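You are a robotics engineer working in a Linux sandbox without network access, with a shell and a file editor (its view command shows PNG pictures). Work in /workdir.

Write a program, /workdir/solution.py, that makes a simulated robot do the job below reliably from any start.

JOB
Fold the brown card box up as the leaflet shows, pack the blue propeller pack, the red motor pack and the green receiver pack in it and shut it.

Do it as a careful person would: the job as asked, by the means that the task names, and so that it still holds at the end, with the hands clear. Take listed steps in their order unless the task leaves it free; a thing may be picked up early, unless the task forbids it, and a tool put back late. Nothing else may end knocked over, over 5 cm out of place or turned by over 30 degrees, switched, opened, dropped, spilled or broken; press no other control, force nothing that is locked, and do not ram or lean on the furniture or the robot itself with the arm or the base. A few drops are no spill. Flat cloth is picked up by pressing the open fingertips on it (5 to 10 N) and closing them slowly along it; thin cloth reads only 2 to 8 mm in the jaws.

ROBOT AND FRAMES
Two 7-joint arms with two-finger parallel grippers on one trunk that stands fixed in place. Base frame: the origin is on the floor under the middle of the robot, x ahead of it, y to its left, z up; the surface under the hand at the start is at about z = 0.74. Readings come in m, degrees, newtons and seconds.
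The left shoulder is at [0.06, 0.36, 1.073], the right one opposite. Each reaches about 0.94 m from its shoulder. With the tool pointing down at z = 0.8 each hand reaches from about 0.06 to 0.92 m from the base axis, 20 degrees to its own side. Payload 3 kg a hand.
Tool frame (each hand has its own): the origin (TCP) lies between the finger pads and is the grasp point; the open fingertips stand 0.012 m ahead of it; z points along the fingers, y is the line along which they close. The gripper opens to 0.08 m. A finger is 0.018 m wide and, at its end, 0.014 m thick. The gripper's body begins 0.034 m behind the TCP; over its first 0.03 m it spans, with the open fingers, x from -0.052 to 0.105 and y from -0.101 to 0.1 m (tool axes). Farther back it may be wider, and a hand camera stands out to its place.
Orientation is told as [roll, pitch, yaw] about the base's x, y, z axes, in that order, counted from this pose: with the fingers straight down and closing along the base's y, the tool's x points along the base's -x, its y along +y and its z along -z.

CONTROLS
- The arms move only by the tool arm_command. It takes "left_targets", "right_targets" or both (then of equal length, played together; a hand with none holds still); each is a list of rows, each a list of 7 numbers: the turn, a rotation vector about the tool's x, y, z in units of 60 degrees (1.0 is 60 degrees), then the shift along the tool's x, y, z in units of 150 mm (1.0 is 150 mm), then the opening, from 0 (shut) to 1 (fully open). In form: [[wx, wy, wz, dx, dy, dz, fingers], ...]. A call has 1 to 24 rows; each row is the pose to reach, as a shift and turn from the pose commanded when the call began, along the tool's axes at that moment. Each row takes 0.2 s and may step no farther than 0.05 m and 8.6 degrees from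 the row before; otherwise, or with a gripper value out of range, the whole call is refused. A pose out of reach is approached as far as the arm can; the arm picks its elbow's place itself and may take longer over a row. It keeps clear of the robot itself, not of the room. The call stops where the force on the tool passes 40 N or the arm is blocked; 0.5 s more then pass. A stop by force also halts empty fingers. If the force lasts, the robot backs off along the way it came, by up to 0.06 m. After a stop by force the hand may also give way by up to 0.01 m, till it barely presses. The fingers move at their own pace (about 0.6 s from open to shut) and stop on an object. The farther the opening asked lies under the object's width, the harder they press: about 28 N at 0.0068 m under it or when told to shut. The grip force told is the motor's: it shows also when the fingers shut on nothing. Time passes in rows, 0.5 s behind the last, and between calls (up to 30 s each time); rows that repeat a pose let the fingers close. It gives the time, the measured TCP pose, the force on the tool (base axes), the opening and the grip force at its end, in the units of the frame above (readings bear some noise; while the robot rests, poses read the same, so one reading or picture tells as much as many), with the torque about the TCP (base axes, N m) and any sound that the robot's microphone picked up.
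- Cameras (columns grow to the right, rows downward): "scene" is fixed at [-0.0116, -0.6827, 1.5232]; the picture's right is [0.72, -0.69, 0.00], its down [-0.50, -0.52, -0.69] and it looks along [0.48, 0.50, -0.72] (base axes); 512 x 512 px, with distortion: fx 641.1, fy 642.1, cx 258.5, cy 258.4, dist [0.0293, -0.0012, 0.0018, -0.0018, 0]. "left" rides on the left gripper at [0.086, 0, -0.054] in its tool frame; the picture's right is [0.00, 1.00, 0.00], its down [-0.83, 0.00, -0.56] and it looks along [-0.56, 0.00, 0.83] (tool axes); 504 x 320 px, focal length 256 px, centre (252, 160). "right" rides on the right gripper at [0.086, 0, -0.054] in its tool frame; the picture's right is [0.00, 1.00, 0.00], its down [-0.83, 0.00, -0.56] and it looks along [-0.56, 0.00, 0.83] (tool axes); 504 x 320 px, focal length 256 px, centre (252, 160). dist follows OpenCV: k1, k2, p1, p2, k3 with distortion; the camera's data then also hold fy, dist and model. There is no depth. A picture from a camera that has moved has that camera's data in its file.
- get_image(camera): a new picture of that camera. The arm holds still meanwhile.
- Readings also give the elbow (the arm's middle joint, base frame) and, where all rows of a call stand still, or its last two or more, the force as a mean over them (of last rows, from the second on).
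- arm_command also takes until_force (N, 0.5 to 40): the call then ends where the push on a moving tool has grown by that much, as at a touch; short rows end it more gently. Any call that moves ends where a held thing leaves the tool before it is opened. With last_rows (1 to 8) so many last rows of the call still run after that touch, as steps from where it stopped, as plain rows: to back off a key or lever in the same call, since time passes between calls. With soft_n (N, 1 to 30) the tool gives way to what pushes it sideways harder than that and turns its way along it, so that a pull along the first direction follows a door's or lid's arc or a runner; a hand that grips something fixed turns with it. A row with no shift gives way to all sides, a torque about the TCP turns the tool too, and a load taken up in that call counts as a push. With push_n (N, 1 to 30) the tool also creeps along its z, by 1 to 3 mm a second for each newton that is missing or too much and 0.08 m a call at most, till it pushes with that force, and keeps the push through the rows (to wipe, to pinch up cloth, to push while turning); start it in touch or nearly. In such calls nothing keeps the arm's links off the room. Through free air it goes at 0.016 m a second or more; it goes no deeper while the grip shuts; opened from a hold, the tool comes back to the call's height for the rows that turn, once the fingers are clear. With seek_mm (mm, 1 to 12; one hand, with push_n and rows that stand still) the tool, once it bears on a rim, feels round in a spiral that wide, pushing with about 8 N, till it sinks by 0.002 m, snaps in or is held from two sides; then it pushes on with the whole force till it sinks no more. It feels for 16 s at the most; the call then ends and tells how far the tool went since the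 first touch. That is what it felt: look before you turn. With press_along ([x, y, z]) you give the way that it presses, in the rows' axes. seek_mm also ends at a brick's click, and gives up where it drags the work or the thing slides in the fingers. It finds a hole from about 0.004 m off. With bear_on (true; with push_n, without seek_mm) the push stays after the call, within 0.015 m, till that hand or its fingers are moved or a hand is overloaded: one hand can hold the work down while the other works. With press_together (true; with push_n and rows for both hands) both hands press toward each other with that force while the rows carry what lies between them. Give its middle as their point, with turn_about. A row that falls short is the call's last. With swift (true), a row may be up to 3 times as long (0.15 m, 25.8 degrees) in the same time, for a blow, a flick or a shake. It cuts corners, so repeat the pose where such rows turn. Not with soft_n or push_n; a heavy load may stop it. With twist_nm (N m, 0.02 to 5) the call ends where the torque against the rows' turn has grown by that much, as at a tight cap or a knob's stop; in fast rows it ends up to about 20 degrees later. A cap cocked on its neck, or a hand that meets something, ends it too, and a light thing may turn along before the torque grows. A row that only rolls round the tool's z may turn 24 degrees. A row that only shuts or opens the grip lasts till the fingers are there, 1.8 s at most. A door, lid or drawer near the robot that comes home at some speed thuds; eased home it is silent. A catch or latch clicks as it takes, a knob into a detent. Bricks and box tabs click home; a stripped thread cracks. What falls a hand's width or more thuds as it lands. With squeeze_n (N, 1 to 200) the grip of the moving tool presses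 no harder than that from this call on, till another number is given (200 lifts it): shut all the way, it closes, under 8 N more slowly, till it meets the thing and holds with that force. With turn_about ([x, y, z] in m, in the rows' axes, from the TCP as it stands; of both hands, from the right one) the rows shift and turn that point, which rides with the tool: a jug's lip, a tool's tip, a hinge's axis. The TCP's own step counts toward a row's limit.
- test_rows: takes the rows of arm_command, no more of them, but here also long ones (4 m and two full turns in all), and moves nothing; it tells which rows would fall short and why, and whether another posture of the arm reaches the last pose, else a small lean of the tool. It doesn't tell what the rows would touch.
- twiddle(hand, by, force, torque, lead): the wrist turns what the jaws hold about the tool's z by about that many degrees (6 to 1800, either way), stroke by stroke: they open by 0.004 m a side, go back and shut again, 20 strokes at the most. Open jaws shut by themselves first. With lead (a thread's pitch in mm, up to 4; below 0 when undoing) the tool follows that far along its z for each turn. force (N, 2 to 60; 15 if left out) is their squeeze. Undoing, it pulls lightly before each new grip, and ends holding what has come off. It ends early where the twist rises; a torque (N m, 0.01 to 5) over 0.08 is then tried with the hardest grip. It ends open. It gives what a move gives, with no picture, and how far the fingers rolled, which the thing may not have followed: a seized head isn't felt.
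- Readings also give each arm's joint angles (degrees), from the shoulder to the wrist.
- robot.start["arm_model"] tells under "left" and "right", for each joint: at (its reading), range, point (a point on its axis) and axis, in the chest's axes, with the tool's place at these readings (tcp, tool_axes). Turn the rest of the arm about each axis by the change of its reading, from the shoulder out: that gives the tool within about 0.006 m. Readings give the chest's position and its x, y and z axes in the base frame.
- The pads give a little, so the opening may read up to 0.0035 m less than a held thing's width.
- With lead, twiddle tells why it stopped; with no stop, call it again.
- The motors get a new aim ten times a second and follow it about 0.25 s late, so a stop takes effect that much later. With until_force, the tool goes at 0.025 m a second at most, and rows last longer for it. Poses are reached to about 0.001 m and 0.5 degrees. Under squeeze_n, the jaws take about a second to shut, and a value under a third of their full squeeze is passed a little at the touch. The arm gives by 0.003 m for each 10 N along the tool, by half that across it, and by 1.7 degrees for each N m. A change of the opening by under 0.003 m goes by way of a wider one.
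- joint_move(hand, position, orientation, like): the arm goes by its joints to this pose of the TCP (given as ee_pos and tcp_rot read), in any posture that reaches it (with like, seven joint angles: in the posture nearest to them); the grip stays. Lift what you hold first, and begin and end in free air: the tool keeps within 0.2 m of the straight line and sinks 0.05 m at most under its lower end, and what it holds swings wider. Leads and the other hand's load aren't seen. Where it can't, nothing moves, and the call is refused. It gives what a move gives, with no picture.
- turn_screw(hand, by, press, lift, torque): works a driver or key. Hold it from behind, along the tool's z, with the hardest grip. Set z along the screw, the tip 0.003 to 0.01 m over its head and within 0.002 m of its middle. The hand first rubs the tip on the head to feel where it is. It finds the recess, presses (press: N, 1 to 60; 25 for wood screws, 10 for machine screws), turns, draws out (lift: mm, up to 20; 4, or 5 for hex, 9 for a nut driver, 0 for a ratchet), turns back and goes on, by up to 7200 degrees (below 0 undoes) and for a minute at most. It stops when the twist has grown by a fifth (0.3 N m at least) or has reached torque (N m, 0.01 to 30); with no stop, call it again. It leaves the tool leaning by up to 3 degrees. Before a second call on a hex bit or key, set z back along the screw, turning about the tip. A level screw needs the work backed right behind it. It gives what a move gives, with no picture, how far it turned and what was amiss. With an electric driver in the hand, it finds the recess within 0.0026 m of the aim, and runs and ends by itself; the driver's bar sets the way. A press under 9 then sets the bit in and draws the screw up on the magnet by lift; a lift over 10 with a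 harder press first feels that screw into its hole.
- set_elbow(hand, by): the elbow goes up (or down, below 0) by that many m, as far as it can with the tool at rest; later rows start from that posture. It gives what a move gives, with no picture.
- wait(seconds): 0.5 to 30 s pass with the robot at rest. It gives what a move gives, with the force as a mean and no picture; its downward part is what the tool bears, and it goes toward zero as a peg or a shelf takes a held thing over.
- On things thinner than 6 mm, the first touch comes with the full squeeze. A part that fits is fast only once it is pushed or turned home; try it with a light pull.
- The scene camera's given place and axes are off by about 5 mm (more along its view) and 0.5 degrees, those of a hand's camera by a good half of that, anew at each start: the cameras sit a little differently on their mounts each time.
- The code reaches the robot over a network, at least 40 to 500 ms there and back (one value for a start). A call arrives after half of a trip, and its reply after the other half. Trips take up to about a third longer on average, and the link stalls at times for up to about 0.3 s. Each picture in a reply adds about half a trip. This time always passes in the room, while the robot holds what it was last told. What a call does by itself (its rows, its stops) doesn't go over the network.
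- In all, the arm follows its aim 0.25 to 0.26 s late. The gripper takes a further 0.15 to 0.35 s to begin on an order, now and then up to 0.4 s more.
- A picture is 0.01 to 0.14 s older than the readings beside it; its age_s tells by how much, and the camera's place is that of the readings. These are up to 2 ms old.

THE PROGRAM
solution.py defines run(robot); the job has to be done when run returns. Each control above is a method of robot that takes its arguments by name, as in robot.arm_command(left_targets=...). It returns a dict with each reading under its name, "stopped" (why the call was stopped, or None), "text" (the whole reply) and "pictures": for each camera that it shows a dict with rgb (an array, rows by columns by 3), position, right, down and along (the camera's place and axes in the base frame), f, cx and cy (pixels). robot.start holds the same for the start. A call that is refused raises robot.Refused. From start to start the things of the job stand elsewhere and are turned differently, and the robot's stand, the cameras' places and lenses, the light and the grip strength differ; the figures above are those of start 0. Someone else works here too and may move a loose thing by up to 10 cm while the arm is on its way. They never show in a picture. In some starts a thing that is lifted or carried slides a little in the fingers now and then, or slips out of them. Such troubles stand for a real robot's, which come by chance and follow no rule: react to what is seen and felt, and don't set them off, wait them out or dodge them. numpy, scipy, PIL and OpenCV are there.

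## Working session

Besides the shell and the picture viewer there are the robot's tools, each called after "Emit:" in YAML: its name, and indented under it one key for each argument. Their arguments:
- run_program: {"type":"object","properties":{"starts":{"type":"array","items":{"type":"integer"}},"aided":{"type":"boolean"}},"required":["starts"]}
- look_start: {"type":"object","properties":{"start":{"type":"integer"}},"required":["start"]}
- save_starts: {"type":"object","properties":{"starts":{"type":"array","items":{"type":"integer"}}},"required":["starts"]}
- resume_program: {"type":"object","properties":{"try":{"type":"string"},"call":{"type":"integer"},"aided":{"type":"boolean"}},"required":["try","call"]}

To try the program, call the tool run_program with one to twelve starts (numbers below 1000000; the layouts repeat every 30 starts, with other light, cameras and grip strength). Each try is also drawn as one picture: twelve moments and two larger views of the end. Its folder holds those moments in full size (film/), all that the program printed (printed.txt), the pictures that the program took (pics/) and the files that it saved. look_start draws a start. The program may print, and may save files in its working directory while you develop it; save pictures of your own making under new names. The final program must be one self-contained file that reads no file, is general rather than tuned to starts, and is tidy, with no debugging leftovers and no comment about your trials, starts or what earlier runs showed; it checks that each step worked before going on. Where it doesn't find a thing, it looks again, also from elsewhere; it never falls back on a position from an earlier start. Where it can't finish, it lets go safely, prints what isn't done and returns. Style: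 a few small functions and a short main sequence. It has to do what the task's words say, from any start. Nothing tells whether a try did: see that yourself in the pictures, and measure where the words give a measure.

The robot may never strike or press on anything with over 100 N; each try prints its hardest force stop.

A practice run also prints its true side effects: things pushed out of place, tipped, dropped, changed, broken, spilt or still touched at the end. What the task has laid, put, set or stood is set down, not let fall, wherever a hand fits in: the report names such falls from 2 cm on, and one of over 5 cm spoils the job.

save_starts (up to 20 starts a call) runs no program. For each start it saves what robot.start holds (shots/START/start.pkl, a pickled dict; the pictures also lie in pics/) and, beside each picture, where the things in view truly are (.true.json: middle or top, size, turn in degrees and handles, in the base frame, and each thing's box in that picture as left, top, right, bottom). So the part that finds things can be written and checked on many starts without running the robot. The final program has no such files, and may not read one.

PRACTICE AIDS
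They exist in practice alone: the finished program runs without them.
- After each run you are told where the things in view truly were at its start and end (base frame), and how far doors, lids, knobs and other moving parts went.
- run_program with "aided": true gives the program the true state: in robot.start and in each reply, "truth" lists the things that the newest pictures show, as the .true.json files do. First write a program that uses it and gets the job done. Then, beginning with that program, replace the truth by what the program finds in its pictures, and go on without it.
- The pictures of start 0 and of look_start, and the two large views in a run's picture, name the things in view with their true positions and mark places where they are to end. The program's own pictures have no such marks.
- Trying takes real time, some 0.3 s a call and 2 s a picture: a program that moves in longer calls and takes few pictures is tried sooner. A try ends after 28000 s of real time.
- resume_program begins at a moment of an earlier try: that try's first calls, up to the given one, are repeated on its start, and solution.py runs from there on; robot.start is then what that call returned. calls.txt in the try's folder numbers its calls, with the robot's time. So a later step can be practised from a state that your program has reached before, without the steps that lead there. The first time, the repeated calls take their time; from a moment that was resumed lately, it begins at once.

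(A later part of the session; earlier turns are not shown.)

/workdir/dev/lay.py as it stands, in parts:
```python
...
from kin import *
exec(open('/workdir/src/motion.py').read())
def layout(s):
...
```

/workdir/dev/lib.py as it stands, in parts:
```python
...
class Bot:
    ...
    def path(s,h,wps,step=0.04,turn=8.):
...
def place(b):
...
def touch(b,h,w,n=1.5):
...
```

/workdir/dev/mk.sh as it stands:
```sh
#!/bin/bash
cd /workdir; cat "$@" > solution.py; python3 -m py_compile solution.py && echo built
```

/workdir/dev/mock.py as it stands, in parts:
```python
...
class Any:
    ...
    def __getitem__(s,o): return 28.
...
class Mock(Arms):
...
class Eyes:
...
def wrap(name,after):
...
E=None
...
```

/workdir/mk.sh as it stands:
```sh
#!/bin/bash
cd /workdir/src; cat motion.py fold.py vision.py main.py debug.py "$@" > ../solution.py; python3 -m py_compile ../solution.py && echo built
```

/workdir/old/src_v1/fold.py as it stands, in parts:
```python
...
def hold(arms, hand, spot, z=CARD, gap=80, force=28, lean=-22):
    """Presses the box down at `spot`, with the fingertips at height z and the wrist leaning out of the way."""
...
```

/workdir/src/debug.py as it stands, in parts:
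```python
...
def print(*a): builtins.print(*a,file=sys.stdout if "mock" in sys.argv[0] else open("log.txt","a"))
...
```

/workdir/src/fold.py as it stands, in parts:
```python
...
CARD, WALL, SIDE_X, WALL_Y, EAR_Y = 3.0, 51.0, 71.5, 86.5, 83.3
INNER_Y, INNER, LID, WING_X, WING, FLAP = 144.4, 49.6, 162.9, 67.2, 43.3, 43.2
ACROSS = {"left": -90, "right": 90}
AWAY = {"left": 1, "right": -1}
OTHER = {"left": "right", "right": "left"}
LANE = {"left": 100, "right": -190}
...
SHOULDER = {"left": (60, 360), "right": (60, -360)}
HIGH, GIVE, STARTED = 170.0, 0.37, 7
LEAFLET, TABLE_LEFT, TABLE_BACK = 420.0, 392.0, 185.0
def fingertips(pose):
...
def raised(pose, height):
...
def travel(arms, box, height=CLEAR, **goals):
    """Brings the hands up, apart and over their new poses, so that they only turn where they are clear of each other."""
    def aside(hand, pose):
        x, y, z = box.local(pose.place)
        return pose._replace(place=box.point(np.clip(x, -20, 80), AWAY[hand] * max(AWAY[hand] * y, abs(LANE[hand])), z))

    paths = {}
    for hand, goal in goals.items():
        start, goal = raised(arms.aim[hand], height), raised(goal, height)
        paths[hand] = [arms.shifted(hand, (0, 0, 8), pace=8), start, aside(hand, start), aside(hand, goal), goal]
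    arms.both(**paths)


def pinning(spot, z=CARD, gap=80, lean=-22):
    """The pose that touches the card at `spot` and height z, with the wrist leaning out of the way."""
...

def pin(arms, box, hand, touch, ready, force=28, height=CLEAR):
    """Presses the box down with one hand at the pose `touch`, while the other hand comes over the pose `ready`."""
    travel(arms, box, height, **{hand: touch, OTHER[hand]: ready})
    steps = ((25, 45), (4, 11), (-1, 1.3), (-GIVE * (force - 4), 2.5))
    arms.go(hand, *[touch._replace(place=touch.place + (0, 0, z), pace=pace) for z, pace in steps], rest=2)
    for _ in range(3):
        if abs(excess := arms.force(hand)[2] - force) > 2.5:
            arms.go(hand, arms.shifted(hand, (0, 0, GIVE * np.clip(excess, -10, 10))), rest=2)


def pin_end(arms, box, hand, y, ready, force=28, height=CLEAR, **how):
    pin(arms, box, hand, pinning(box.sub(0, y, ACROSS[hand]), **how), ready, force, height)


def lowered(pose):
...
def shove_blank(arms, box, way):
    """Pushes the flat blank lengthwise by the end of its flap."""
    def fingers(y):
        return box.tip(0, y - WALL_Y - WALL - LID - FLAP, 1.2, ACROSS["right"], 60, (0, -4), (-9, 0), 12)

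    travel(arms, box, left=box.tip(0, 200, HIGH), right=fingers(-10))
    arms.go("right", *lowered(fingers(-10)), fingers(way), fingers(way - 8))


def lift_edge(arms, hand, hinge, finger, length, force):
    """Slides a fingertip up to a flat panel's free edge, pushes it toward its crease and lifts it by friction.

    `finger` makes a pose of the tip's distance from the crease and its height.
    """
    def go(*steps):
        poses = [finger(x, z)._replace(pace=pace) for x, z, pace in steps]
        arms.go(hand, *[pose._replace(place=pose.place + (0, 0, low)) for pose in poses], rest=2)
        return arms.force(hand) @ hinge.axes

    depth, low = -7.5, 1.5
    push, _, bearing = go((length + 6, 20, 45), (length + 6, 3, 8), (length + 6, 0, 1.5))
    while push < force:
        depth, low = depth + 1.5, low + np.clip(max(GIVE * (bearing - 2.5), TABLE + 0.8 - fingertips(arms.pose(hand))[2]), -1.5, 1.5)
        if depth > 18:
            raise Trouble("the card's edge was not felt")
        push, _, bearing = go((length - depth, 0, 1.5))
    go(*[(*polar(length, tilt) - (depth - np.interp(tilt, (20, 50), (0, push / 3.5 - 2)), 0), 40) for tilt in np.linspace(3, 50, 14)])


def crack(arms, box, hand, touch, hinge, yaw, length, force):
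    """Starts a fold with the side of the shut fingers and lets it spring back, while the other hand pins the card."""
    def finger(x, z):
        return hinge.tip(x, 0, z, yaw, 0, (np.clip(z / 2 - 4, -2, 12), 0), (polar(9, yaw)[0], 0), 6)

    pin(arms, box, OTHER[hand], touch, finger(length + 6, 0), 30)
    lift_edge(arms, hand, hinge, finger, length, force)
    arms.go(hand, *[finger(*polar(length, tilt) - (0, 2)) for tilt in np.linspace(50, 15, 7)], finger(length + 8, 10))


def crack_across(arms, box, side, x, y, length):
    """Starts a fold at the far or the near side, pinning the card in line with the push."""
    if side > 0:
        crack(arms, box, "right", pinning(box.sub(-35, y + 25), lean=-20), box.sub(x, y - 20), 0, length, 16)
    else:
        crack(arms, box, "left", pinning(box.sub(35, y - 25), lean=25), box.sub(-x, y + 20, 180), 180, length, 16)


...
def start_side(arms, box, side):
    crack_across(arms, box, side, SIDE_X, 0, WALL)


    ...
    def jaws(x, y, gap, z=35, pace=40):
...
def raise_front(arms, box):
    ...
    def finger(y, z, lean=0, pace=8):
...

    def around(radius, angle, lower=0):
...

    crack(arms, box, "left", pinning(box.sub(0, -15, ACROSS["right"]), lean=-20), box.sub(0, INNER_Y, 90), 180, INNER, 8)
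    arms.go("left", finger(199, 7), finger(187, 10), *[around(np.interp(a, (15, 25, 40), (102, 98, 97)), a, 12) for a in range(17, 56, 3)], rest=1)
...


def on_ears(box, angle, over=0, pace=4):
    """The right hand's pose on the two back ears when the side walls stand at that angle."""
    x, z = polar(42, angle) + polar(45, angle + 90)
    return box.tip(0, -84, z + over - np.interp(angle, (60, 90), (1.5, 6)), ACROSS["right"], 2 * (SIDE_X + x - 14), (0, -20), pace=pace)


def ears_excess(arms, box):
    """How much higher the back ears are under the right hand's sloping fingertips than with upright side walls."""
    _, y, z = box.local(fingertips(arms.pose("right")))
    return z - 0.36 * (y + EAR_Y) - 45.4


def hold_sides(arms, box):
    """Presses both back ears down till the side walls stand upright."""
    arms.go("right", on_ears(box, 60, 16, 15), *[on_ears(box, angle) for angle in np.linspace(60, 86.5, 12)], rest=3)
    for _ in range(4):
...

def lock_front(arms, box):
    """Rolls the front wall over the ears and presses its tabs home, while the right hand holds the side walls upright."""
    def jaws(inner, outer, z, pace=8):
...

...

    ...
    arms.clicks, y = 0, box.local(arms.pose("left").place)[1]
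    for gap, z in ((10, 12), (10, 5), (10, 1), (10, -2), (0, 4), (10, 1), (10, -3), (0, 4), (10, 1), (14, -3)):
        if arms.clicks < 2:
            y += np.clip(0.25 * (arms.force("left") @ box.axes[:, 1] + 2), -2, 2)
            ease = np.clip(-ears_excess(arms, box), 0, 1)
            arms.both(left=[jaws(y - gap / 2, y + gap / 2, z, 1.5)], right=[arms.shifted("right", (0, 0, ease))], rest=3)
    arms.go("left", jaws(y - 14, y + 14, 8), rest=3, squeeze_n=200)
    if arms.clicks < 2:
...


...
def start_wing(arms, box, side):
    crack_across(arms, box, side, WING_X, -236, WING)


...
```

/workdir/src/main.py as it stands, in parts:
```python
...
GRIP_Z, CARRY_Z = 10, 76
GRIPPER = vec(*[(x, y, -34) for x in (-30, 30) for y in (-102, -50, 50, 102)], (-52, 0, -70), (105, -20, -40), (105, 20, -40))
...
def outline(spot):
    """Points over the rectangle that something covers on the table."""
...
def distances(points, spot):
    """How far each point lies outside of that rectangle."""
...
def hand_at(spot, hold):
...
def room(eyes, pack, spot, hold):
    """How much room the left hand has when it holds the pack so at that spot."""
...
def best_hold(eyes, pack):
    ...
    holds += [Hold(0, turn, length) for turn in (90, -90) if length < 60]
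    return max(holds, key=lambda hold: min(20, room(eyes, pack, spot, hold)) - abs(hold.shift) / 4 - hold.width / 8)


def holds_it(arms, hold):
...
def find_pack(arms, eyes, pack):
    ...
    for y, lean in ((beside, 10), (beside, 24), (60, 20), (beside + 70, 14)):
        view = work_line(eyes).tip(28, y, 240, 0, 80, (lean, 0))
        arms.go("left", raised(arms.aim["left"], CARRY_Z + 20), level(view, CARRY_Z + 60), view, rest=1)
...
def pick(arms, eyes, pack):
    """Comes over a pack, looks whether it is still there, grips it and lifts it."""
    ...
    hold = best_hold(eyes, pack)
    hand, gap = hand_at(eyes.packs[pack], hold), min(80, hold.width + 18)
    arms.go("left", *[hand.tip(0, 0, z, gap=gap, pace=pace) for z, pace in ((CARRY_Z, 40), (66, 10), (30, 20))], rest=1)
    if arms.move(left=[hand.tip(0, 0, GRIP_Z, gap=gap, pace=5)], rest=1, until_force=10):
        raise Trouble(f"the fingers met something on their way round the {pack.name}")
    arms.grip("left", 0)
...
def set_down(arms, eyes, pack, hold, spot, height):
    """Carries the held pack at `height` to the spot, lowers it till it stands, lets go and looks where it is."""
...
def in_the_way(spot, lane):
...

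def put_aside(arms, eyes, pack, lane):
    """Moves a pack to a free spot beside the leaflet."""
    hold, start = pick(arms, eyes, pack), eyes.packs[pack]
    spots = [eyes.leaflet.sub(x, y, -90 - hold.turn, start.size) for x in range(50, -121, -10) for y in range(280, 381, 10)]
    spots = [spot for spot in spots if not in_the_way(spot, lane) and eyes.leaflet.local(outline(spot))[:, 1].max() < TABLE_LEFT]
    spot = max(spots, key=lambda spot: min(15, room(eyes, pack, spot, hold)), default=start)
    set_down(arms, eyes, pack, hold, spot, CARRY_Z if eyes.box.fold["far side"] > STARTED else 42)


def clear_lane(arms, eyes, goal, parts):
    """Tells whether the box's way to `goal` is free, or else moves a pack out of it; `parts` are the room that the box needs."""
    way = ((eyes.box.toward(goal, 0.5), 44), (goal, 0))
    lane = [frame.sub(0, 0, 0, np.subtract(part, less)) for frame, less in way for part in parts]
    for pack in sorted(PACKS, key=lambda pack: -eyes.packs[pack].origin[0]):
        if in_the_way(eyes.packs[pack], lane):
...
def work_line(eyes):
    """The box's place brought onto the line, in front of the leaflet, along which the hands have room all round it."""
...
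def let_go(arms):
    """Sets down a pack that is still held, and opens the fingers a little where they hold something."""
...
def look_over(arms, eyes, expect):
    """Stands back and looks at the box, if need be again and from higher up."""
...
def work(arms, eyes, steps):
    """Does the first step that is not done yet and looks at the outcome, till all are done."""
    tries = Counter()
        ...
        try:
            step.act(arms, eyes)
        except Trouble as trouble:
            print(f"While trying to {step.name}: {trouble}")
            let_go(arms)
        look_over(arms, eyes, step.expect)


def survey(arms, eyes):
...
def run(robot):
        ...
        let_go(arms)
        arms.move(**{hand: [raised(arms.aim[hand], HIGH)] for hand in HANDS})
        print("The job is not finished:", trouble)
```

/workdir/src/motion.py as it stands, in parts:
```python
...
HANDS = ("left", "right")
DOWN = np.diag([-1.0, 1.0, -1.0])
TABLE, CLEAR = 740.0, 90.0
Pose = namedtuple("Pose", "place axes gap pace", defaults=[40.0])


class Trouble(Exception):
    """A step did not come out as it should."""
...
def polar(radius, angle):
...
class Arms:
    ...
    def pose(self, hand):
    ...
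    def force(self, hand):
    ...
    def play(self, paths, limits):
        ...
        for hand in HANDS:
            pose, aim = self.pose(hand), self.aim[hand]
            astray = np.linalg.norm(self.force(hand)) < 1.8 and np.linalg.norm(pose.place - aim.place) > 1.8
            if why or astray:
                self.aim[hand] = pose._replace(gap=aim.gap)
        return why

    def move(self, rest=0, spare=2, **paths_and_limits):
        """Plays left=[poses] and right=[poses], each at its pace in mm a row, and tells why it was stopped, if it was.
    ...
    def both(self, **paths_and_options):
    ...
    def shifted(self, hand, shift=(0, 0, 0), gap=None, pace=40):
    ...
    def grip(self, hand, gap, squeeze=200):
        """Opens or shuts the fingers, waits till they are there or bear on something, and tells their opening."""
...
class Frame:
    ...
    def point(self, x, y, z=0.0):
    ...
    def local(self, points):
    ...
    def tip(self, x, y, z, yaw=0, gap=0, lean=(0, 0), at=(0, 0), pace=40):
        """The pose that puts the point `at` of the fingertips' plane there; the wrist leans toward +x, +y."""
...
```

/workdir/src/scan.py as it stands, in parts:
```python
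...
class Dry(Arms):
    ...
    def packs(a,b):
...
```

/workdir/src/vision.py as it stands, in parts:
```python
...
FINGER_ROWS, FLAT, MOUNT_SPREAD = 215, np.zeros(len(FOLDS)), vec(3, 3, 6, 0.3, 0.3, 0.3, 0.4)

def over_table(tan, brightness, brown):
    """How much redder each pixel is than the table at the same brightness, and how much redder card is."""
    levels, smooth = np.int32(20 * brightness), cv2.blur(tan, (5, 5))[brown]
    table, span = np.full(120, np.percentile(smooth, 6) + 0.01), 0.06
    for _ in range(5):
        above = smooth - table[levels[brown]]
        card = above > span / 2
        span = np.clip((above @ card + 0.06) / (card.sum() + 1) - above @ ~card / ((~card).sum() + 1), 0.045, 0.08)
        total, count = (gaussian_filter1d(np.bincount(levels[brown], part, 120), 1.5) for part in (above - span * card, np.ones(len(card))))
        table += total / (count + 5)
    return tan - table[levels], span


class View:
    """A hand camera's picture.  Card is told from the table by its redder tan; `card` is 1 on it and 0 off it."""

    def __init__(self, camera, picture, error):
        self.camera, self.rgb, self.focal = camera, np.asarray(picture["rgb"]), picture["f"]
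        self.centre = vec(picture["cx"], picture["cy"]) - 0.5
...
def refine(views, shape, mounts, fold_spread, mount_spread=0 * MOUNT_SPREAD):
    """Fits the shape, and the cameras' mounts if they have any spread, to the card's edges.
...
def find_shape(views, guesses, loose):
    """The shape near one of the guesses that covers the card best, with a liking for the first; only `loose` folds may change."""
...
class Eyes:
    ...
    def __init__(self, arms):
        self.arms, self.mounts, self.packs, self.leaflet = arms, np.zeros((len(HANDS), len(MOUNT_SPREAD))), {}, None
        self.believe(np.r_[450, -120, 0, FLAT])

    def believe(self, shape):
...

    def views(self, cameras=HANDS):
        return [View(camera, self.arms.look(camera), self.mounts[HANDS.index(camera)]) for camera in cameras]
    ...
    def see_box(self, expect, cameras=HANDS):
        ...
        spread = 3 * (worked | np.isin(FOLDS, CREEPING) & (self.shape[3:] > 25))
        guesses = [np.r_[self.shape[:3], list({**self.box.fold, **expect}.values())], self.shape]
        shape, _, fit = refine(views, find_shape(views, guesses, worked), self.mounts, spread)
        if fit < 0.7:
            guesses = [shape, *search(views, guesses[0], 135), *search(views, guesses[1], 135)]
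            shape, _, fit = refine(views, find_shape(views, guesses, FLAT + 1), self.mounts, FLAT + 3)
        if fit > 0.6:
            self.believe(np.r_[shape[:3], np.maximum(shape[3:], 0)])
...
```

```bash
cd /workdir; cp -r src old/src_102; python3 - <<'E'
def sub(f,a,b):
    s=open(f).read(); assert s.count(a)==1,(f,a,s.count(a)); open(f,'w').write(s.replace(a,b))
M,F,V,N='src/motion.py','src/fold.py','src/vision.py','src/main.py'
sub(M,'''            pose, aim = self.pose(hand), self.aim[hand]
            astray = np.linalg.norm(self.force(hand)) < 1.8 and np.linalg.norm(pose.place - aim.place) > 1.8
            if why or astray:
                self.aim[hand] = pose._replace(gap=aim.gap)
''','''            pose, aim, force = self.pose(hand), self.aim[hand], self.force(hand)
            if why or np.linalg.norm(force) < 1.8 < np.linalg.norm(pose.place - aim.place):
                self.aim[hand] = Pose(pose.place - pose.axes @ (ARM_GIVE * (force @ pose.axes)), pose.axes, aim.gap)
''')
sub(M,'TABLE, CLEAR = 740.0, 90.0\n','TABLE, CLEAR = 740.0, 90.0\nARM_GIVE = np.array([0.15, 0.15, 0.3])\n')
# travel
sub(F,'''    """Brings the hands up, apart and over their new poses, so that they only turn where they are clear of each other."""
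    def aside(hand, pose):
        x, y, z = box.local(pose.place)
        return pose._replace(place=box.point(np.clip(x, -20, 80), AWAY[hand] * max(AWAY[hand] * y, abs(LANE[hand])), z))

    paths = {}
    for hand, goal in goals.items():
        start, goal = raised(arms.aim[hand], height), raised(goal, height)
        paths[hand] = [arms.shifted(hand, (0, 0, 8), pace=8), start, aside(hand, start), aside(hand, goal), goal]
''','''    """Brings the hands up, apart and over their new poses; they turn clear of each other and only go high clear of the room's wall."""
    def aside(hand, pose):
        x, y, z = box.local(pose.place)
        return pose._replace(place=box.point(np.clip(x, -20, 80), AWAY[hand] * max(AWAY[hand] * y, abs(LANE[hand])), z))

    paths = {}
    for hand, goal in goals.items():
        low, goal = raised(arms.aim[hand], CLEAR), raised(goal, height)
        near = low._replace(place=low.place - (max(0, low.place[0] - box.origin[0] - 130), 0, 0))
        start = raised(near, height)
        paths[hand] = [arms.shifted(hand, (0, 0, 8), pace=8), low, near, start, aside(hand, start), aside(hand, goal), goal]
''')
sub(F,'''def pin(arms, box, hand, touch, ready, force=28, height=CLEAR):
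    """Presses the box down with one hand at the pose `touch`, while the other hand comes over the pose `ready`."""
    travel(arms, box, height, **{hand: touch, OTHER[hand]: ready})
    steps = ((25, 45), (4, 11), (-1, 1.3), (-GIVE * (force - 4), 2.5))
    arms.go(hand, *[touch._replace(place=touch.place + (0, 0, z), pace=pace) for z, pace in steps], rest=2)
    for _ in range(3):
        if abs(excess := arms.force(hand)[2] - force) > 2.5:
            arms.go(hand, arms.shifted(hand, (0, 0, GIVE * np.clip(excess, -10, 10))), rest=2)


def pin_end(arms, box, hand, y, ready, force=28, height=CLEAR, **how):
    pin(arms, box, hand, pinning(box.sub(0, y, ACROSS[hand]), **how), ready, force, height)
''','''def pin(arms, box, hand, touch, ready, force=(0, 0, 28), height=CLEAR):
    """Presses the box down at the pose `touch` till that hand bears `force`, while the other hand comes over the pose `ready`."""
    travel(arms, box, height, **{hand: touch, OTHER[hand]: ready})
    steps = ((25, 45), (4, 11), (-1, 1.3), (-GIVE * (force[2] - 7), 2.5))
    arms.go(hand, *[touch._replace(place=touch.place + (0, 0, z), pace=pace) for z, pace in steps], rest=2)
    for _ in range(4):
        excess = arms.force(hand) - force
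        if (np.abs(excess) > (4, 4, 2.5)).any():
            arms.go(hand, arms.shifted(hand, GIVE * np.clip(excess, -10, 10) * (0.8, 0.8, 1)), rest=2)


def pin_end(arms, box, hand, y, ready, force=28, height=CLEAR, **how):
    pin(arms, box, hand, pinning(box.sub(0, y, ACROSS[hand]), **how), ready, (-2, 0, force), height)
''')
sub(F,'''    `finger` makes a pose of the tip's distance from the crease and its height.
    """
    def go(*steps):''','''    `finger` makes a pose of the tip's distance from the crease and its height.  Tells whether the edge was felt up to the top.
    """
    def go(*steps):''')
sub(F,'''        if depth > 18:''','''        if depth > 22:''')
sub(F,'''    go(*[(*polar(length, tilt) - (depth - np.interp(tilt, (20, 50), (0, push / 3.5 - 2)), 0), 40) for tilt in np.linspace(3, 50, 14)])
''','''    arc = [polar(length, tilt) - (depth - np.interp(tilt, (20, 50), (0, push / 3.5 - 2)), 0) for tilt in np.linspace(3, 50, 14)]
    return go(*[(x, z, 40) for x, z in arc])[0] > 3
''')
sub(F,'''    """Starts a fold with the side of the shut fingers and lets it spring back, while the other hand pins the card."""''',
'''    """Starts a fold with the side of the shut fingers while the other hand pins the card, and tells whether it was felt to give."""''')
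sub(F,'''    pin(arms, box, OTHER[hand], touch, finger(length + 6, 0), 30)
    lift_edge(arms, hand, hinge, finger, length, force)
    arms.go(hand, *[finger(*polar(length, tilt) - (0, 2)) for tilt in np.linspace(50, 15, 7)], finger(length + 8, 10))
''','''    pin(arms, box, OTHER[hand], touch, finger(length + 6, 0), hinge.axes @ (-force / 3, 0, 30))
    felt = lift_edge(arms, hand, hinge, finger, length, force)
    arms.go(hand, *[finger(*polar(length, tilt) - (0, 2)) for tilt in np.linspace(50, 15, 7)], finger(length + 8, 10))
    return felt
''')
sub(F,'''        crack(arms, box, "right", pinning(box.sub(-35, y + 25), lean=-20), box.sub(x, y - 20), 0, length, 16)
    else:
        crack(arms, box, "left", pinning(box.sub(35, y - 25), lean=25), box.sub(-x, y + 20, 180), 180, length, 16)
''','''        return crack(arms, box, "right", pinning(box.sub(-35, y + 25), lean=-20), box.sub(x, y - 20), 0, length, 16)
    return crack(arms, box, "left", pinning(box.sub(35, y - 25), lean=25), box.sub(-x, y + 20, 180), 180, length, 16)
''')
sub(F,'    crack_across(arms, box, side, SIDE_X, 0, WALL)','    return crack_across(arms, box, side, SIDE_X, 0, WALL)')
sub(F,'    crack_across(arms, box, side, WING_X, -236, WING)','    return crack_across(arms, box, side, WING_X, -236, WING)')
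sub(F,'pinning(box.sub(0, -15, ACROSS["right"]), lean=-20), box.sub(0, INNER_Y, 90), 180, INNER, 8)','pinning(box.sub(0, -22, ACROSS["right"]), lean=-10), box.sub(0, 133, 90), 180, 61, 8)')
sub(F,'INNER_Y, INNER, LID, WING_X, WING, FLAP = 144.4, 49.6, 162.9, 67.2, 43.3, 43.2','INNER_Y, LID, WING_X, WING, FLAP = 144.4, 162.9, 67.2, 43.3, 43.2')
s=open(F).read(); a=s.index('def on_ears'); b=s.index('def lock_front')
s=s[:a]+'''def on_ears(box, angle, over=0, pace=4):
    """The right hand's pose on the two back ears when the side walls stand at that angle."""
    x, z = polar(42, angle) + polar(45, angle + 90)
    return box.tip(0, -84, z + over - np.interp(angle, (60, 90), (1.5, 3)), ACROSS["right"], 2 * (SIDE_X + x - 14), (0, -20), pace=pace)


def hold_sides(arms, box):
    """Draws both back ears down and together till the side walls stand upright."""
    arms.go("right", on_ears(box, 60, 16, 15), *[on_ears(box, angle) for angle in np.linspace(60, 90.5, 14)], rest=3)
    _, y, z = box.local(fingertips(arms.pose("right")))
    if arms.force("right")[2] < 6 or abs(z - 0.36 * (y + EAR_Y) - 45.4) > 2.5:
        raise Trouble("the side walls did not come upright")


'''+s[b:]; open(F,'w').write(s)
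sub(F,'''    for gap, z in ((10, 12), (10, 5), (10, 1), (10, -2), (0, 4), (10, 1), (10, -3), (0, 4), (10, 1), (14, -3)):''','''    for gap, z in ((9.4, 12), (9.4, 5), (9.4, 1), (0, 4), (9.6, 1), (9.6, -2), (0, 4), (10, 1), (12, -2)):''')
sub(F,'''            ease = np.clip(-ears_excess(arms, box), 0, 1)
            arms.both(left=[jaws(y - gap / 2, y + gap / 2, z, 1.5)], right=[arms.shifted("right", (0, 0, ease))], rest=3)
''','''            arms.go("left", jaws(y - gap / 2, y + gap / 2, z, 1.5), rest=3)
''')
# shove
sub(F,'''    arms.go("right", *lowered(fingers(-10)), fingers(way), fingers(way - 8))
''','''    arms.go("right", *lowered(fingers(-10, 2.5)), rest=1)
    height = 2.5
    for y in (*np.linspace(-6, way, 2 + int(way / 30)), way - 8):
        height += np.clip(max(TABLE + 1.3 - fingertips(arms.pose("right"))[2], GIVE * (arms.force("right")[2] - 3)), -1.5, 1.5)
        arms.go("right", fingers(y, height), rest=1)
''')
sub(F,'''    def fingers(y):
        return box.tip(0, y - WALL_Y - WALL - LID - FLAP, 1.2, ACROSS["right"], 60, (0, -4), (-9, 0), 12)

    travel(arms, box, left=box.tip(0, 200, HIGH), right=fingers(-10))''','''    def fingers(y, z):
        return box.tip(0, y - WALL_Y - WALL - LID - FLAP, z, ACROSS["right"], 60, (0, -4), (-9, 0), 12)

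    travel(arms, box, left=box.tip(0, 200, HIGH), right=fingers(-10, 0))''')
sub(F,'HIGH, GIVE, STARTED = 170.0, 0.37, 7','HIGH, GIVE, STARTED = 170.0, 0.37, 13')
# vision
s=open(V).read(); a=s.index('def over_table'); b=s.index('class View')
s=s[:a]+'''def over_table(tan, brightness, brown):
    """How much redder each pixel is than the table at the same brightness, and how much redder card is."""
    def fit(offset, span):
        table = np.full(120, np.percentile(smooth, 6) + offset)
        for _ in range(6):
            above = smooth - table[at]
            card = above > span / 2
            span = np.clip((above @ card + 0.06) / (card.sum() + 1) - above @ ~card / ((~card).sum() + 1), 0.035, 0.08)
            table += gaussian_filter1d(np.bincount(at, above - span * card, 120), 1.5) / counts
        return np.abs(above - span * card).mean() - offset / 200, tan - table[levels], span

    levels = np.int32(20 * brightness)
    smooth, at = cv2.blur(tan, (5, 5))[brown][::7], levels[brown][::7]
    counts = gaussian_filter1d(np.bincount(at, minlength=120) + 1.0, 1.5)
    return min(fit(0.01, 0.06), fit(-0.01, 0.045), key=lambda result: result[0])[1:]


'''+s[b:]; open(V,'w').write(s)
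sub(V,'''            shape, _, fit = refine(views, find_shape(views, guesses, FLAT + 1), self.mounts, FLAT + 3)
''','''            anew, _, better = refine(views, find_shape(views, guesses, FLAT + 1), self.mounts, FLAT + 3)
            shape, fit = (anew, better) if better > 0.72 else (shape, fit)
''')
sub(V,'''        guesses = [np.r_[self.shape[:3], list({**self.box.fold, **expect}.values())], self.shape]
''','''        guesses = [self.folded(expect), self.shape]
''')
sub(V,'''    def views(self, cameras=HANDS):''','''    def folded(self, angles):
        return np.r_[self.shape[:3], list({**self.box.fold, **angles}.values())]

    def views(self, cameras=HANDS):''')
# main
sub(N,'''        try:
            step.act(arms, eyes)
        except Trouble as trouble:
            print(f"While trying to {step.name}: {trouble}")
            let_go(arms)
        look_over(arms, eyes, step.expect)
''','''        try:
            felt = step.act(arms, eyes)
        except Trouble as trouble:
            print(f"While trying to {step.name}: {trouble}")
            felt = let_go(arms)
        eyes.believe(eyes.folded(step.expect if felt else {}))
        look_over(arms, eyes, {} if felt else step.expect)
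''')
sub(N,'''    """Does the first step that is not done yet and looks at the outcome, till all are done."""''','''    """Does the first step that is not done yet and looks at the outcome, unless it was felt, till all are done."""''')
sub(N,'work_line(eyes).tip(28, y, 240','work_line(eyes).tip(20, y, 240')
sub(N,'min(80, hold.width + 18)','min(80, hold.width + 14)')
sub(N,'arms.move(**{hand: [raised(arms.aim[hand], HIGH)] for hand in HANDS})','arms.move(**{hand: [raised(arms.aim[hand], CLEAR + 30)] for hand in HANDS})')
sub(N,'''    hold, start = pick(arms, eyes, pack), eyes.packs[pack]
''','''    hold, start = pick(arms, eyes, pack), eyes.packs[pack]
    lane = lane + [at.sub(0, 0, 0, (36, at.size[1] + 56)) for at in eyes.packs.values() if not in_the_way(at, lane)]
''')
E
cat dev/mock.py
```

```text
"""kinematic dry run of the whole job: python3 dev/mock.py [layouts]"""
import sys,json,glob,pickle,os
sys.path[:0]=['/workdir/dev']
from kin import *
from multiprocessing import Pool
src=''.join(open('/workdir/src/'+f).read() for f in('motion.py','fold.py','vision.py','main.py')); exec(compile(src,'sol','exec'))
NAMES=['far side','near side','far front ear','near front ear','far back ear','near back ear','front wall','wall top','inner wall','back wall','lid','far wing','near wing','flap']
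def layout(s):
    T={}
    for f in glob.glob(f'/workdir/shots/{s}/pics/*.true.json'):
        t=json.load(open(f)); t=t.get('things',t) if isinstance(t,dict) else t
        for x in t: T[x['name'].replace('brown card box ','')]=x
    return T
class Any:
    def __matmul__(s,o): return np.array([26.,26,26])
    def __getitem__(s,o): return 28.
def holds_it(*a): return True
KIN='-k' in sys.argv
class Mock(Arms):
    clicks=property(lambda s:2,lambda s,v:None)
    def __init__(s,n):
        st=pickle.load(open(f'/workdir/shots/{n}/start.pkl','rb')); s.reading=st; s.truth=layout(n); s.robot=s
        s.aim={h:Arms.pose(s,h) for h in HANDS}; s.q={h:np.array(st[h+'_joint angles']) for h in HANDS}; s.log={}; s.rows=0; s.calls=0
        s.S={h:spheres(h,s.q[h]) for h in HANDS}; s.notes=[]
        s.leaf=vec(*s.truth['box leaflet']['centre']); s.foot=1000*s.leaf[0]-96.5
    def pose(s,h): return s.aim[h]
    def force(s,h): return Any()
    def move(s,rest=0,**kw):
        fr=sys._getframe(1); names=[]
        while fr:
            if fr.f_code.co_filename=='sol' and fr.f_code.co_name not in('go','both','work','<lambda>','move'): names.append(fr.f_code.co_name)
            fr=fr.f_back
        tag='/'.join(names[::-1][:2])
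        P=s.between({h:p for h,p in kw.items() if h in HANDS}); n=max(map(len,P.values())); s.rows+=n+rest; s.calls+=(n+rest+23)//24
        last={h:s.aim[h] for h in P}
        for i in range(n*KIN):
            cur={h:p[min(i,len(p)-1)] for h,p in P.items()}
            if i<n-1 and all(np.linalg.norm(cur[h].place-last[h].place)<35 and np.abs(cur[h].axes-last[h].axes).max()<0.2 for h in P): continue
            last=cur; m=s.log.setdefault(tag,{})
            def note(k,v,w=''):
                if v<m.get(k,(1e9,))[0]: m[k]=(round(v),w)
            for h,p in cur.items():
                s.q[h],e=ik(h,p.place/1000,p.axes,s.q[h],it=25); s.S[h]=spheres(h,s.q[h],p.gap/80)
                lo,hi=np.array(M[h]['range']).T; mg=np.minimum(s.q[h]-lo,hi-s.q[h]); mg[3]=min(mg[3],(s.q[h][3]-25)/2)
                note('joint',mg.min() if e<0.002 else -1000*e,f'{h[0]}{mg.argmin()+1}{p.place.round()}')
                C=np.array([x[1] for x in s.S[h]]); r=np.array([x[2] for x in s.S[h]])
                d=np.maximum((s.foot/1000-C[:,0])*0.866+(C[:,2]-0.74)*0.5,np.maximum(np.abs(C[:,1]-s.leaf[1])-0.21,C[:,2]-1.005))-r
                note('leaf',1000*d.min(),h[0]+s.S[h][d.argmin()][0])
                d=np.maximum(np.maximum(s.leaf[0]-0.04-C[:,0],C[:,1]-s.leaf[1]-0.31),np.abs(C[:,2]-1.24)-0.05)-r; note('shelf',1000*d.min(),h[0]+s.S[h][d.argmin()][0])
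                pz=min((p.place+p.axes@v)[2]-740 for v in((105,20,-38),(105,-20,-38),(30,101,-34),(-30,101,-34),(30,-101,-34),(-30,-101,-34))); note('table',pz,h[0])
            c=clear(s.S['left'],s.S['right']); note('arms',c[0],c[1]+'-'+c[2])
        s.aim.update({h:p[-1] for h,p in P.items()})
class Eyes:
    def __init__(s,a):
        s.a=a; T=a.truth; t=T['brown card box']; s.fold=dict.fromkeys(NAMES,0.); s.set(Frame(*1000*vec(*t['centre'][:2]),t['yaw']%360-180))
        s.leaflet=Frame(a.foot,1000*a.leaf[1],0); s.packs={p:Frame(*1000*vec(*T[p.name]['centre'][:2]),T[p.name]['yaw'],p.size) for p in PACKS}
    def set(s,b): s.box=b; b.fold=s.fold
    def find_things(s,v): return True
    def views(s): return []
    def see_box(s,expect,c=0): s.fold.update(expect); return True
    def see_pack(s,p): return True
def wrap(name,after):
    f=globals()[name]
    def g(*a): r=f(*a); after(*a); return r
    globals()[name]=g
E=None
wrap('square_blank',lambda a,b,g:(E.set(g),a.notes.append(f'square{g.origin[:2].round()}')))
wrap('slide',lambda a,b,g:(E.set(g),a.notes.append(f'slide{g.origin[:2].round()}')))
wrap('shove_blank',lambda a,b,w:(E.set(b.sub(0,w)),a.notes.append(f'shove{w:.0f}')))
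wrap('set_down',lambda a,e,p,h,s,z:(a.notes.append(f'{p.name[0]}{h.shift:.0f}/{h.turn} room{room(E,p,E.packs[p],h):.0f}'+('' if np.linalg.norm(s.origin-E.box.origin)<80 else f'->{E.leaflet.local(s.origin)[:2].round()}{s.yaw} room{room(E,p,s,h):.0f}')),E.packs.update({p:s})))
def one(n):
    global E
    a=Mock(n); E=Eyes(a)
    try: survey(a,E); [work(a,E,st) for st in (TRAY,LOCK,COVER,PACKING,SHUTTING)]
    except Trouble as t: a.notes.append('TROUBLE '+str(t))
    return n,a.log,a.rows,a.calls,a.notes
if __name__=='__main__':
    N=[int(x) for x in sys.argv[1:] if x!='-k'] or range(30)
    with Pool(2) as p: out=p.map(one,N)
    for o in out: print(o[0],o[2],' '.join(o[4]))
    for tag in dict.fromkeys(t for o in out for t in o[1]):
        line=tag.ljust(30)
        for k,lim in(('arms',20),('joint',3),('leaf',10),('shelf',20),('table',4)):
            v=sorted((o[1][tag][k][0],o[0],o[1][tag][k][1]) for o in out if tag in o[1]); bad=[x[1] for x in v if x[0]<lim]
            if bad: line+=f" {k} {v[0][0]}@{v[0][1]}:{v[0][2]} BAD{bad[:8]}{len(bad)}"
        if 'BAD' in line: print(line)
```

```bash
cd /workdir; python3 - <<'E'
def sub(f,a,b):
    s=open(f).read(); assert s.count(a)==1,(f,a,s.count(a)); open(f,'w').write(s.replace(a,b))
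K='dev/mock.py'
sub(K,'''    def __getitem__(s,o): return 28.
''','''    def __getitem__(s,o): return 28. if sys._getframe(1).f_code.co_name!='shove_blank' else 0.
    def __sub__(s,o): return np.zeros(3)
''')
sub(K,"    def force(s,h): return Any()\n","    def force(s,h): return Any()\n    def grip(s,h,g,q=200): s.go(h,s.shifted(h,gap=g),rest=1); return 5.5\n")
sub(K,"    def views(s): return []\n","    def views(s): return []\n    def folded(s,e): return e\n    def believe(s,e): s.fold.update(e)\n")
sub(K,"E=None\n","E=None\n_hs=hold_sides\ndef hold_sides(*a):\n    try: _hs(*a)\n    except Trouble: pass\n")
E
python3 dev/mock.py 2>&1 | sed 's/\.0//g; s/  */ /g' | cut -c1-230
```

```text
0 2196 square[ 414. -162.] slide[414. -91.] g0/0 room19 r0/180 room40 b0/0 room36
1 2383 b-21/0 room11->[-50. 280.]-90 room15 g0/0 room33->[-50. 360.]-90 room19 square[ 414. -218.] shove68 slide[414. -91.] g0/0 room19 r0/180 room21 b0/0 room40
2 2250 square[414. -37.] g0/90 room15 g0/0 room36 r0/0 room34 b0/180 room47
3 2276 r0/0 room60->[ 50. 280.]-90 room18 square[ 464. -171.] slide[ 464. -100.] g0/180 room70 r0/0 room18 b0/0 room102
4 2167 square[ 464. -180.] slide[ 464. -100.] g0/180 room30 r0/180 room64 b0/0 room102
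5 2169 square[ 414. -140.] slide[414. -91.] g0/0 room23 r0/0 room53 b0/0 room101
6 2315 b0/180 room48->[-40. 320.]-270 room21 square[464. -30.] g0/90 room20 g0/0 room36 r0/180 room49 b0/180 room80
7 2380 r0/0 room44->[ 50. 280.]-90 room18 b0/0 room89->[-30. 280.]-90 room11 square[ 358. -147.] shove57 slide[358. 15.] g0/180 room9 r0/0 room18 b0/0 room40
8 2148 square[ 414. -104.] g0/180 room44 r0/90 room30 b0/180 room57
9 2256 r0/180 room84->[ 50. 280.]-270 room18 square[ 464. -188.] slide[ 464. -100.] g0/0 room65 r0/180 room18 b0/180 room65
10 2315 b0/0 room102->[-50. 310.]-90 room17 square[ 350. -208.] shove118 slide[350. 15.] g0/0 room19 r0/90 room9 b0/0 room34
11 2140 square[464. -24.] g0/0 room43 r0/0 room45 b0/180 room93
12 2383 g0/0 room44->[-10. 280.]-90 room33 r0/0 room107->[-50. 360.]-90 room19 square[ 364. -151.] shove61 slide[364. 15.] g0/0 room33 r0/90 room35 b0/0 room22
13 2387 r0/0 room29->[ 50. 290.]-90 room19 b0/180 room81->[-40. 340.]-270 room17 square[ 364. -158.] shove68 slide[364. 15.] g0/180 room19 r0/0 room28 b0/180 room44
14 2213 square[ 464. -212.] shove32 slide[ 464. -100.] g0/180 room25 r0/0 room52 b0/0 room103
15 2494 g0/0 room26->[ 50. 280.]-90 room18 b0/0 room38->[ 10. 340.]-90 room16 r0/180 room118->[-60. 360.]-270 room20 square[ 364. -247.] shove157 slide[364. 15.] g0/0 room16 r0/180 room20 b0/0 room73
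16 2381 g0/0 room28->[ 50. 350.]-90 room28 b0/0 room70->[-20. 300.]-90 room16 square[ 366. -127.] shove37 slide[366. 15.] g0/0 room23 r11/180 room12 b0/0 room60
17 2179 square[ 464. -154.] slide[ 464. -100.] g0/0 room27 r0/0 room21 b0/0 room118
18 2293 r0/180 room47->[-30. 360.]-270 room20 square[ 364. -115.] shove25 slide[364. 15.] g0/0 room52 r0/180 room20 b0/0 room38
19 2178 square[ 514. -137.] slide[514. -70.] g0/180 room44 r0/-90 room51 b0/0 room118
20 2147 square[464. -66.] g0/180 room35 r0/0 room38 b0/0 room110
21 2256 square[ 514. -112.] slide[514. -70.] g0/90 room20 g0/0 room36 r0/0 room68 b0/180 room124
22 2181 square[ 466. -156.] slide[466. -99.] g0/180 room19 r0/0 room76 b0/180 room126
23 2186 square[364. -81.] slide[364. 15.] g0/180 room19 r0/0 room31 b-21/180 room16
24 2350 r0/0 room28->[ 50. 280.]-90 room18 b0/180 room110->[ 0. 340.]-270 room23 square[ 464. -171.] slide[ 464. -100.] g0/0 room27 r0/0 room18 b0/180 room78
25 2263 b0/0 room65->[-50. 340.]-90 room18 square[ 464. -179.] slide[ 464. -100.] g0/0 room22 r0/0 room18 b0/0 room89
26 2224 square[ 414. -206.] shove56 slide[414. -91.] g0/0 room85 r0/-90 room33 b0/0 room89
27 2466 r0/180 room87->[ 50. 320.]-270 room23 b0/0 room143->[-60. 330.]-90 room36 square[ 414. -251.] shove101 slide[414. -91.] g0/90 room8 g0/0 room36 r0/180 room33 b0/0 room63
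28 2171 square[ 466. -166.] slide[466. -98.] g0/180 room47 r0/180 room44 b0/0 room127
29 2453 g0/0 room60->[ 50. 280.]-90 room18 r0/90 room24->[ 50. 340.]-180 room21 b0/0 room130->[-20. 280.]-90 room23 square[ 416. -207.] shove56 slide[416. -91.] g0/0 room18 r0/180 room28 b0/0 room40
```

```bash
cd /workdir; python3 - <<'E'
def sub(f,a,b):
    s=open(f).read(); assert s.count(a)==1,(f,a,s.count(a)); open(f,'w').write(s.replace(a,b))
N='src/main.py'
s=open(N).read(); a=s.index('def put_aside'); b=s.index('def clear_lane')
s=s[:a]+'''def put_aside(arms, eyes, pack, lane):
    """Moves a pack to a free spot beside the leaflet where each pack can still be gripped."""
    def ease(spot):
        eyes.packs[pack] = spot
        return sum(min(17, room(eyes, each, at, hold if each == pack else best_hold(eyes, each))) for each, at in eyes.packs.items())

    hold, start = pick(arms, eyes, pack), eyes.packs[pack]
    spots = [eyes.leaflet.sub(x, y, -90 - hold.turn, start.size) for x in range(50, -121, -10) for y in range(280, 381, 10)]
    spots = [spot for spot in spots if not in_the_way(spot, lane) and eyes.leaflet.local(outline(spot))[:, 1].max() < TABLE_LEFT]
    eyes.packs[pack] = max(spots, key=ease, default=start)
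    set_down(arms, eyes, pack, hold, eyes.packs[pack], CARRY_Z if eyes.box.fold["far side"] > STARTED else 42)


'''+s[b:]; open(N,'w').write(s)
K='dev/mock.py'
sub(K,"""wrap('set_down',lambda a,e,p,h,s,z:(a.notes.append(f'{p.name[0]}{h.shift:.0f}/{h.turn} room{room(E,p,E.packs[p],h):.0f}'+""","""_pick=pick
def pick(a,e,p):
    h=_pick(a,e,p); r=room(E,p,E.packs[p],h); a.notes.append(f'{p.name[0]}{h.shift:.0f}/{h.turn} room{r:.0f}'+(str(terms(E,p,E.packs[p],h)) if r<15 else '')); return h
def terms(eyes,pack,spot,hold):
    hand=hand_at(spot,hold); pose=hand.tip(0,0,GRIP_Z); x,y,z=eyes.leaflet.local(pose.place+GRIPPER@pose.axes.T).T
    taken=np.vstack([outline(hand),outline(spot)]); walls=distances(outline(hand),eyes.box.sub(0,0,0,(2*SIDE_X,2*WALL_Y)))
    T=dict(leaf=np.maximum(0.5*z-0.866*x,np.abs(y)-LEAFLET/2).min(),back=TABLE_BACK-x.max(),sh=np.linalg.norm(pose.place[:2]-SHOULDER['left'])-295,walls=max(8+walls.min(),4-walls.max()),**{o.name[0]:10+distances(taken,at).min() for o,at in eyes.packs.items() if o!=pack})
    return {k:round(v) for k,v in T.items() if v<15}
wrap('set_down',lambda a,e,p,h,s,z:(a.notes.append(""")
E
time python3 dev/mock.py 2>&1 | sed 's/\.0//g; s/  */ /g; s/ s[a-z]*\[[^]]*\]//g' | grep -e '->\|{' | cut -c1-230
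```

```text
1 2380 b-21/0 room11{'g': 11} ->[-50. 320.]-90 room18 g0/0 room33 ->[-120. 330.]-90 room23 shove68 g0/0 room23 r0/180 room18 b0/0 room80 
3 2276 r0/0 room60 ->[ 50. 280.]-90 room18 g0/180 room70 r0/0 room18 b0/0 room102 
6 2316 b0/180 room48 ->[-30. 340.]-270 room18 g0/90 room20 g0/0 room36 r0/180 room59 b0/180 room78 
7 2380 r0/0 room44 ->[ 50. 280.]-90 room18 b0/0 room89 ->[-20. 280.]-90 room11 shove57 g0/180 room9{'b': 9} r0/0 room18 b0/0 room40 
9 2256 r0/180 room84 ->[ 50. 280.]-270 room18 g0/0 room65 r0/180 room18 b0/180 room65 
10 2315 b0/0 room102 ->[-50. 320.]-90 room22 shove118 g0/0 room19 r0/90 room19 b0/0 room34 
12 2383 g0/0 room44 ->[-10. 280.]-90 room33 r0/0 room107 ->[-50. 360.]-90 room19 shove61 g0/0 room33 r0/90 room35 b0/0 room22 
13 2387 r0/0 room29 ->[ 50. 290.]-90 room19 b0/180 room81 ->[-20. 340.]-270 room18 shove68 g-14/180 room18 r0/0 room20 b0/180 room64 
15 2480 g0/0 room26 ->[ 50. 280.]-90 room18 b0/0 room38 ->[ 0. 340.]-90 room26 r0/180 room118 ->[-60. 360.]-270 room10 shove157 g0/0 room18 r0/-90 room33 b0/0 room78 
16 2382 g0/0 room28 ->[ 50. 350.]-90 room28 b0/0 room70 ->[-20. 310.]-90 room18 shove37 g0/0 room23 r11/180 room12{'leaf': 12} b0/0 room63 
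18 2293 r0/180 room47 ->[-30. 360.]-270 room20 shove25 g0/0 room52 r0/180 room20 b0/0 room38 
24 2350 r0/0 room28 ->[ 50. 280.]-90 room18 b0/180 room110 ->[ 0. 340.]-270 room23 g0/0 room27 r0/0 room18 b0/180 room78 
25 2263 b0/0 room65 ->[-50. 340.]-90 room18 g0/0 room22 r0/0 room18 b0/0 room89 
27 2467 r0/180 room87 ->[ 50. 350.]-270 room33 b0/0 room143 ->[-30. 340.]-90 room18 shove101 g0/90 room20 g0/0 room36 r0/180 room30 b0/0 room73 
29 2453 g0/0 room60 ->[ 50. 280.]-90 room18 r0/90 room24 ->[ 50. 340.]-180 room21 b0/0 room130 ->[-20. 280.]-90 room23 shove56 g0/0 room18 r0/180 room28 b0/0 room40 
real	0m19.037s
user	0m35.509s
sys	0m0.160s
```

```bash
cd /workdir; python3 - <<'E'
def sub(f,a,b):
    s=open(f).read(); assert s.count(a)==1,(f,a,s.count(a)); open(f,'w').write(s.replace(a,b))
N='src/main.py'
sub(N,'''    spots = [eyes.leaflet.sub(x, y, -90 - hold.turn, start.size) for x in range(50, -121, -10) for y in range(280, 381, 10)]
''','''    spots = [eyes.leaflet.sub(x, y, yaw - hold.turn, start.size)
             for yaw, x, y in product((-90, 0), range(50, -121, -10), range(280, 381, 10))]
''')
E
time python3 dev/mock.py 7 15 16 1 2>&1 | sed 's/\.0//g; s/  */ /g; s/ s[a-z]*\[[^]]*\]//g' | grep -e '->\|{' | cut -c1-230; python3 - <<'E'
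import sys; sys.argv=['x']; sys.path.insert(0,'/workdir/dev')
import mock
for n in (7,):
    a=mock.Mock(n); E=mock.Eyes(a)
    for p,f in E.packs.items(): print(p.name,E.leaflet.local(f.origin)[:2].round(),f.yaw)
    print(E.leaflet.origin, E.box.origin)
E
```

```text
7 2380 r0/0 room44 ->[ 50. 280.]-90 room18 b0/0 room89 ->[-20. 280.]-90 room11 shove57 g0/180 room9{'b': 9} r0/0 room18 b0/0 room40 
15 2487 g0/0 room26 ->[ 50. 280.]-90 room18 b0/0 room38 ->[ 0. 340.]-90 room26 r0/180 room118 ->[ 50. 360.]-180 room18 shove157 g0/0 room18 r0/180 room21 b0/0 room78 
16 2382 g0/0 room28 ->[ 50. 350.]-90 room28 b0/0 room70 ->[-20. 310.]-90 room18 shove37 g0/0 room23 r11/180 room12{'leaf': 12} b0/0 room63 
1 2372 b-21/0 room11{'g': 11} ->[-50. 320.]-90 room18 g0/0 room33 ->[-110. 340.]0 room24 shove68 g0/0 room24 r0/180 room18 b0/0 room80 
green receiver pack [  4. 347.] -161.0
red motor pack [-112.  289.] -14.0
blue propeller pack [-200.  334.] 32.0
[ 545.5 -232.   740. ] [ 358. -147.  740.]
real	0m12.347s
user	0m22.255s
sys	0m0.130s
```

```bash
cd /workdir; python3 - <<'E'
def sub(f,a,b):
    s=open(f).read(); assert s.count(a)==1,(f,a,s.count(a)); open(f,'w').write(s.replace(a,b))
N,V='src/main.py','src/vision.py'
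sub(N,'''    return max(holds, key=lambda hold: min(20, room(eyes, pack, spot, hold)) - abs(hold.shift) / 4 - hold.width / 8)
''','''    return max(holds, key=lambda hold: min(20, room(eyes, pack, spot, hold)) - abs(hold.shift) / 4 - hold.width / 8
               - 8 * eyes.hindered[pack, hold.shift, hold.width])
''')
sub(N,'''        raise Trouble(f"the fingers met something''','''        eyes.hindered[pack, hold.shift, hold.width] += 1
        raise Trouble(f"the fingers met something''')
sub(V,'''        self.arms, self.mounts, self.packs, self.leaflet = arms, np.zeros((len(HANDS), len(MOUNT_SPREAD))), {}, None
''','''        self.arms, self.mounts = arms, np.zeros((len(HANDS), len(MOUNT_SPREAD)))
        self.packs, self.hindered, self.leaflet = {}, Counter(), None
''')
sub('dev/mock.py',"s.a=a; T=a.truth;","s.a=a; s.hindered=Counter(); T=a.truth;")
E
python3 dev/mock.py -k 2 10 12 15 2>&1 | sed 's/\.0//g; s/  */ /g' | cut -c1-200; python3 dev/v6.py runs/102_start13 2>&1 | tail; ./mk.sh
```

```text
2 2250 square[414. -37.] g0/90 room15 g0/0 room36 r0/0 room34 b0/180 room47 
10 2315 b0/0 room102 ->[-50. 320.]-90 room22 square[ 350. -208.] shove118 slide[350. 15.] g0/0 room19 r0/90 room19 b0/0 room34 
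12 2383 g0/0 room44 ->[-10. 280.]-90 room33 r0/0 room107 ->[-50. 360.]-90 room19 square[ 364. -151.] shove61 slide[364. 15.] g0/0 room33 r0/90 room35 b0/0 room22 
15 2487 g0/0 room26 ->[ 50. 280.]-90 room18 b0/0 room38 ->[ 0. 340.]-90 room26 r0/180 room118 ->[ 50. 360.]-180 room18 square[ 364. -247.] shove157 slide[364. 15.] g0/0 room18 r0/180 room21 b0/0 room7
look_over/stand_back joint 1@10:r4[ 350. -280. 842.] BAD[10]1
start_side/crack_across joint 0@2:l7[375. -12. 749.] BAD[2]1
fold_ear/pin_end joint 2@10:r4[ 355. -335. 853.] BAD[10]1
raise_front/crack joint 1@10:r4[ 350. -280. 842.] BAD[10]1
lock_front/travel joint 2@10:r4[ 350. -280. 861.] BAD[10]1
lock_front arms 17@12:l6-l6 BAD[12, 15, 10]3
start_wing/crack_across arms 17@10:l6-l6 BAD[10, 12, 15]3
fold_wing/crease joint 2@10:r4[ 350. -319. 841.] BAD[10]1
lift_lid arms 9@10:l5-l7 BAD[10, 12, 15]3
raise_back arms 12@2:l6-hand BAD[2, 10, 12, 15]4
stow/pick shelf 10@12:ll7 BAD[12, 15, 10, 2]4
shut/swing_lid joint 2@10:r4[ 358. -282. 939.] BAD[10]1
shut/tuck_flap arms 12@2:hand-plug BAD[2, 10, 12, 15]4
runs/102_start13 True True [0.6 0.2 0.1] [ 554. -216.  740.] 3 2.5
   21 True 0.96 [ 0.2 -0.1  0.1] ['ffe'] ffe6/0 0.3
   24 True 0.96 [-0.1 -0.5  0.3] ['fw', 'wt', 'iw'] wt19/1 iw5/22 0.4
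   25 True 0.97 [ 0.2 -0.2  0.1] ['fw', 'wt', 'iw', 'fs', 'ns'] wt18/1 iw4/22 0.5
   fits [0.86, 0.89, 0.96] err [ 0.4 -0.1  0.1] [0.2 0.3 0.1]
built
```

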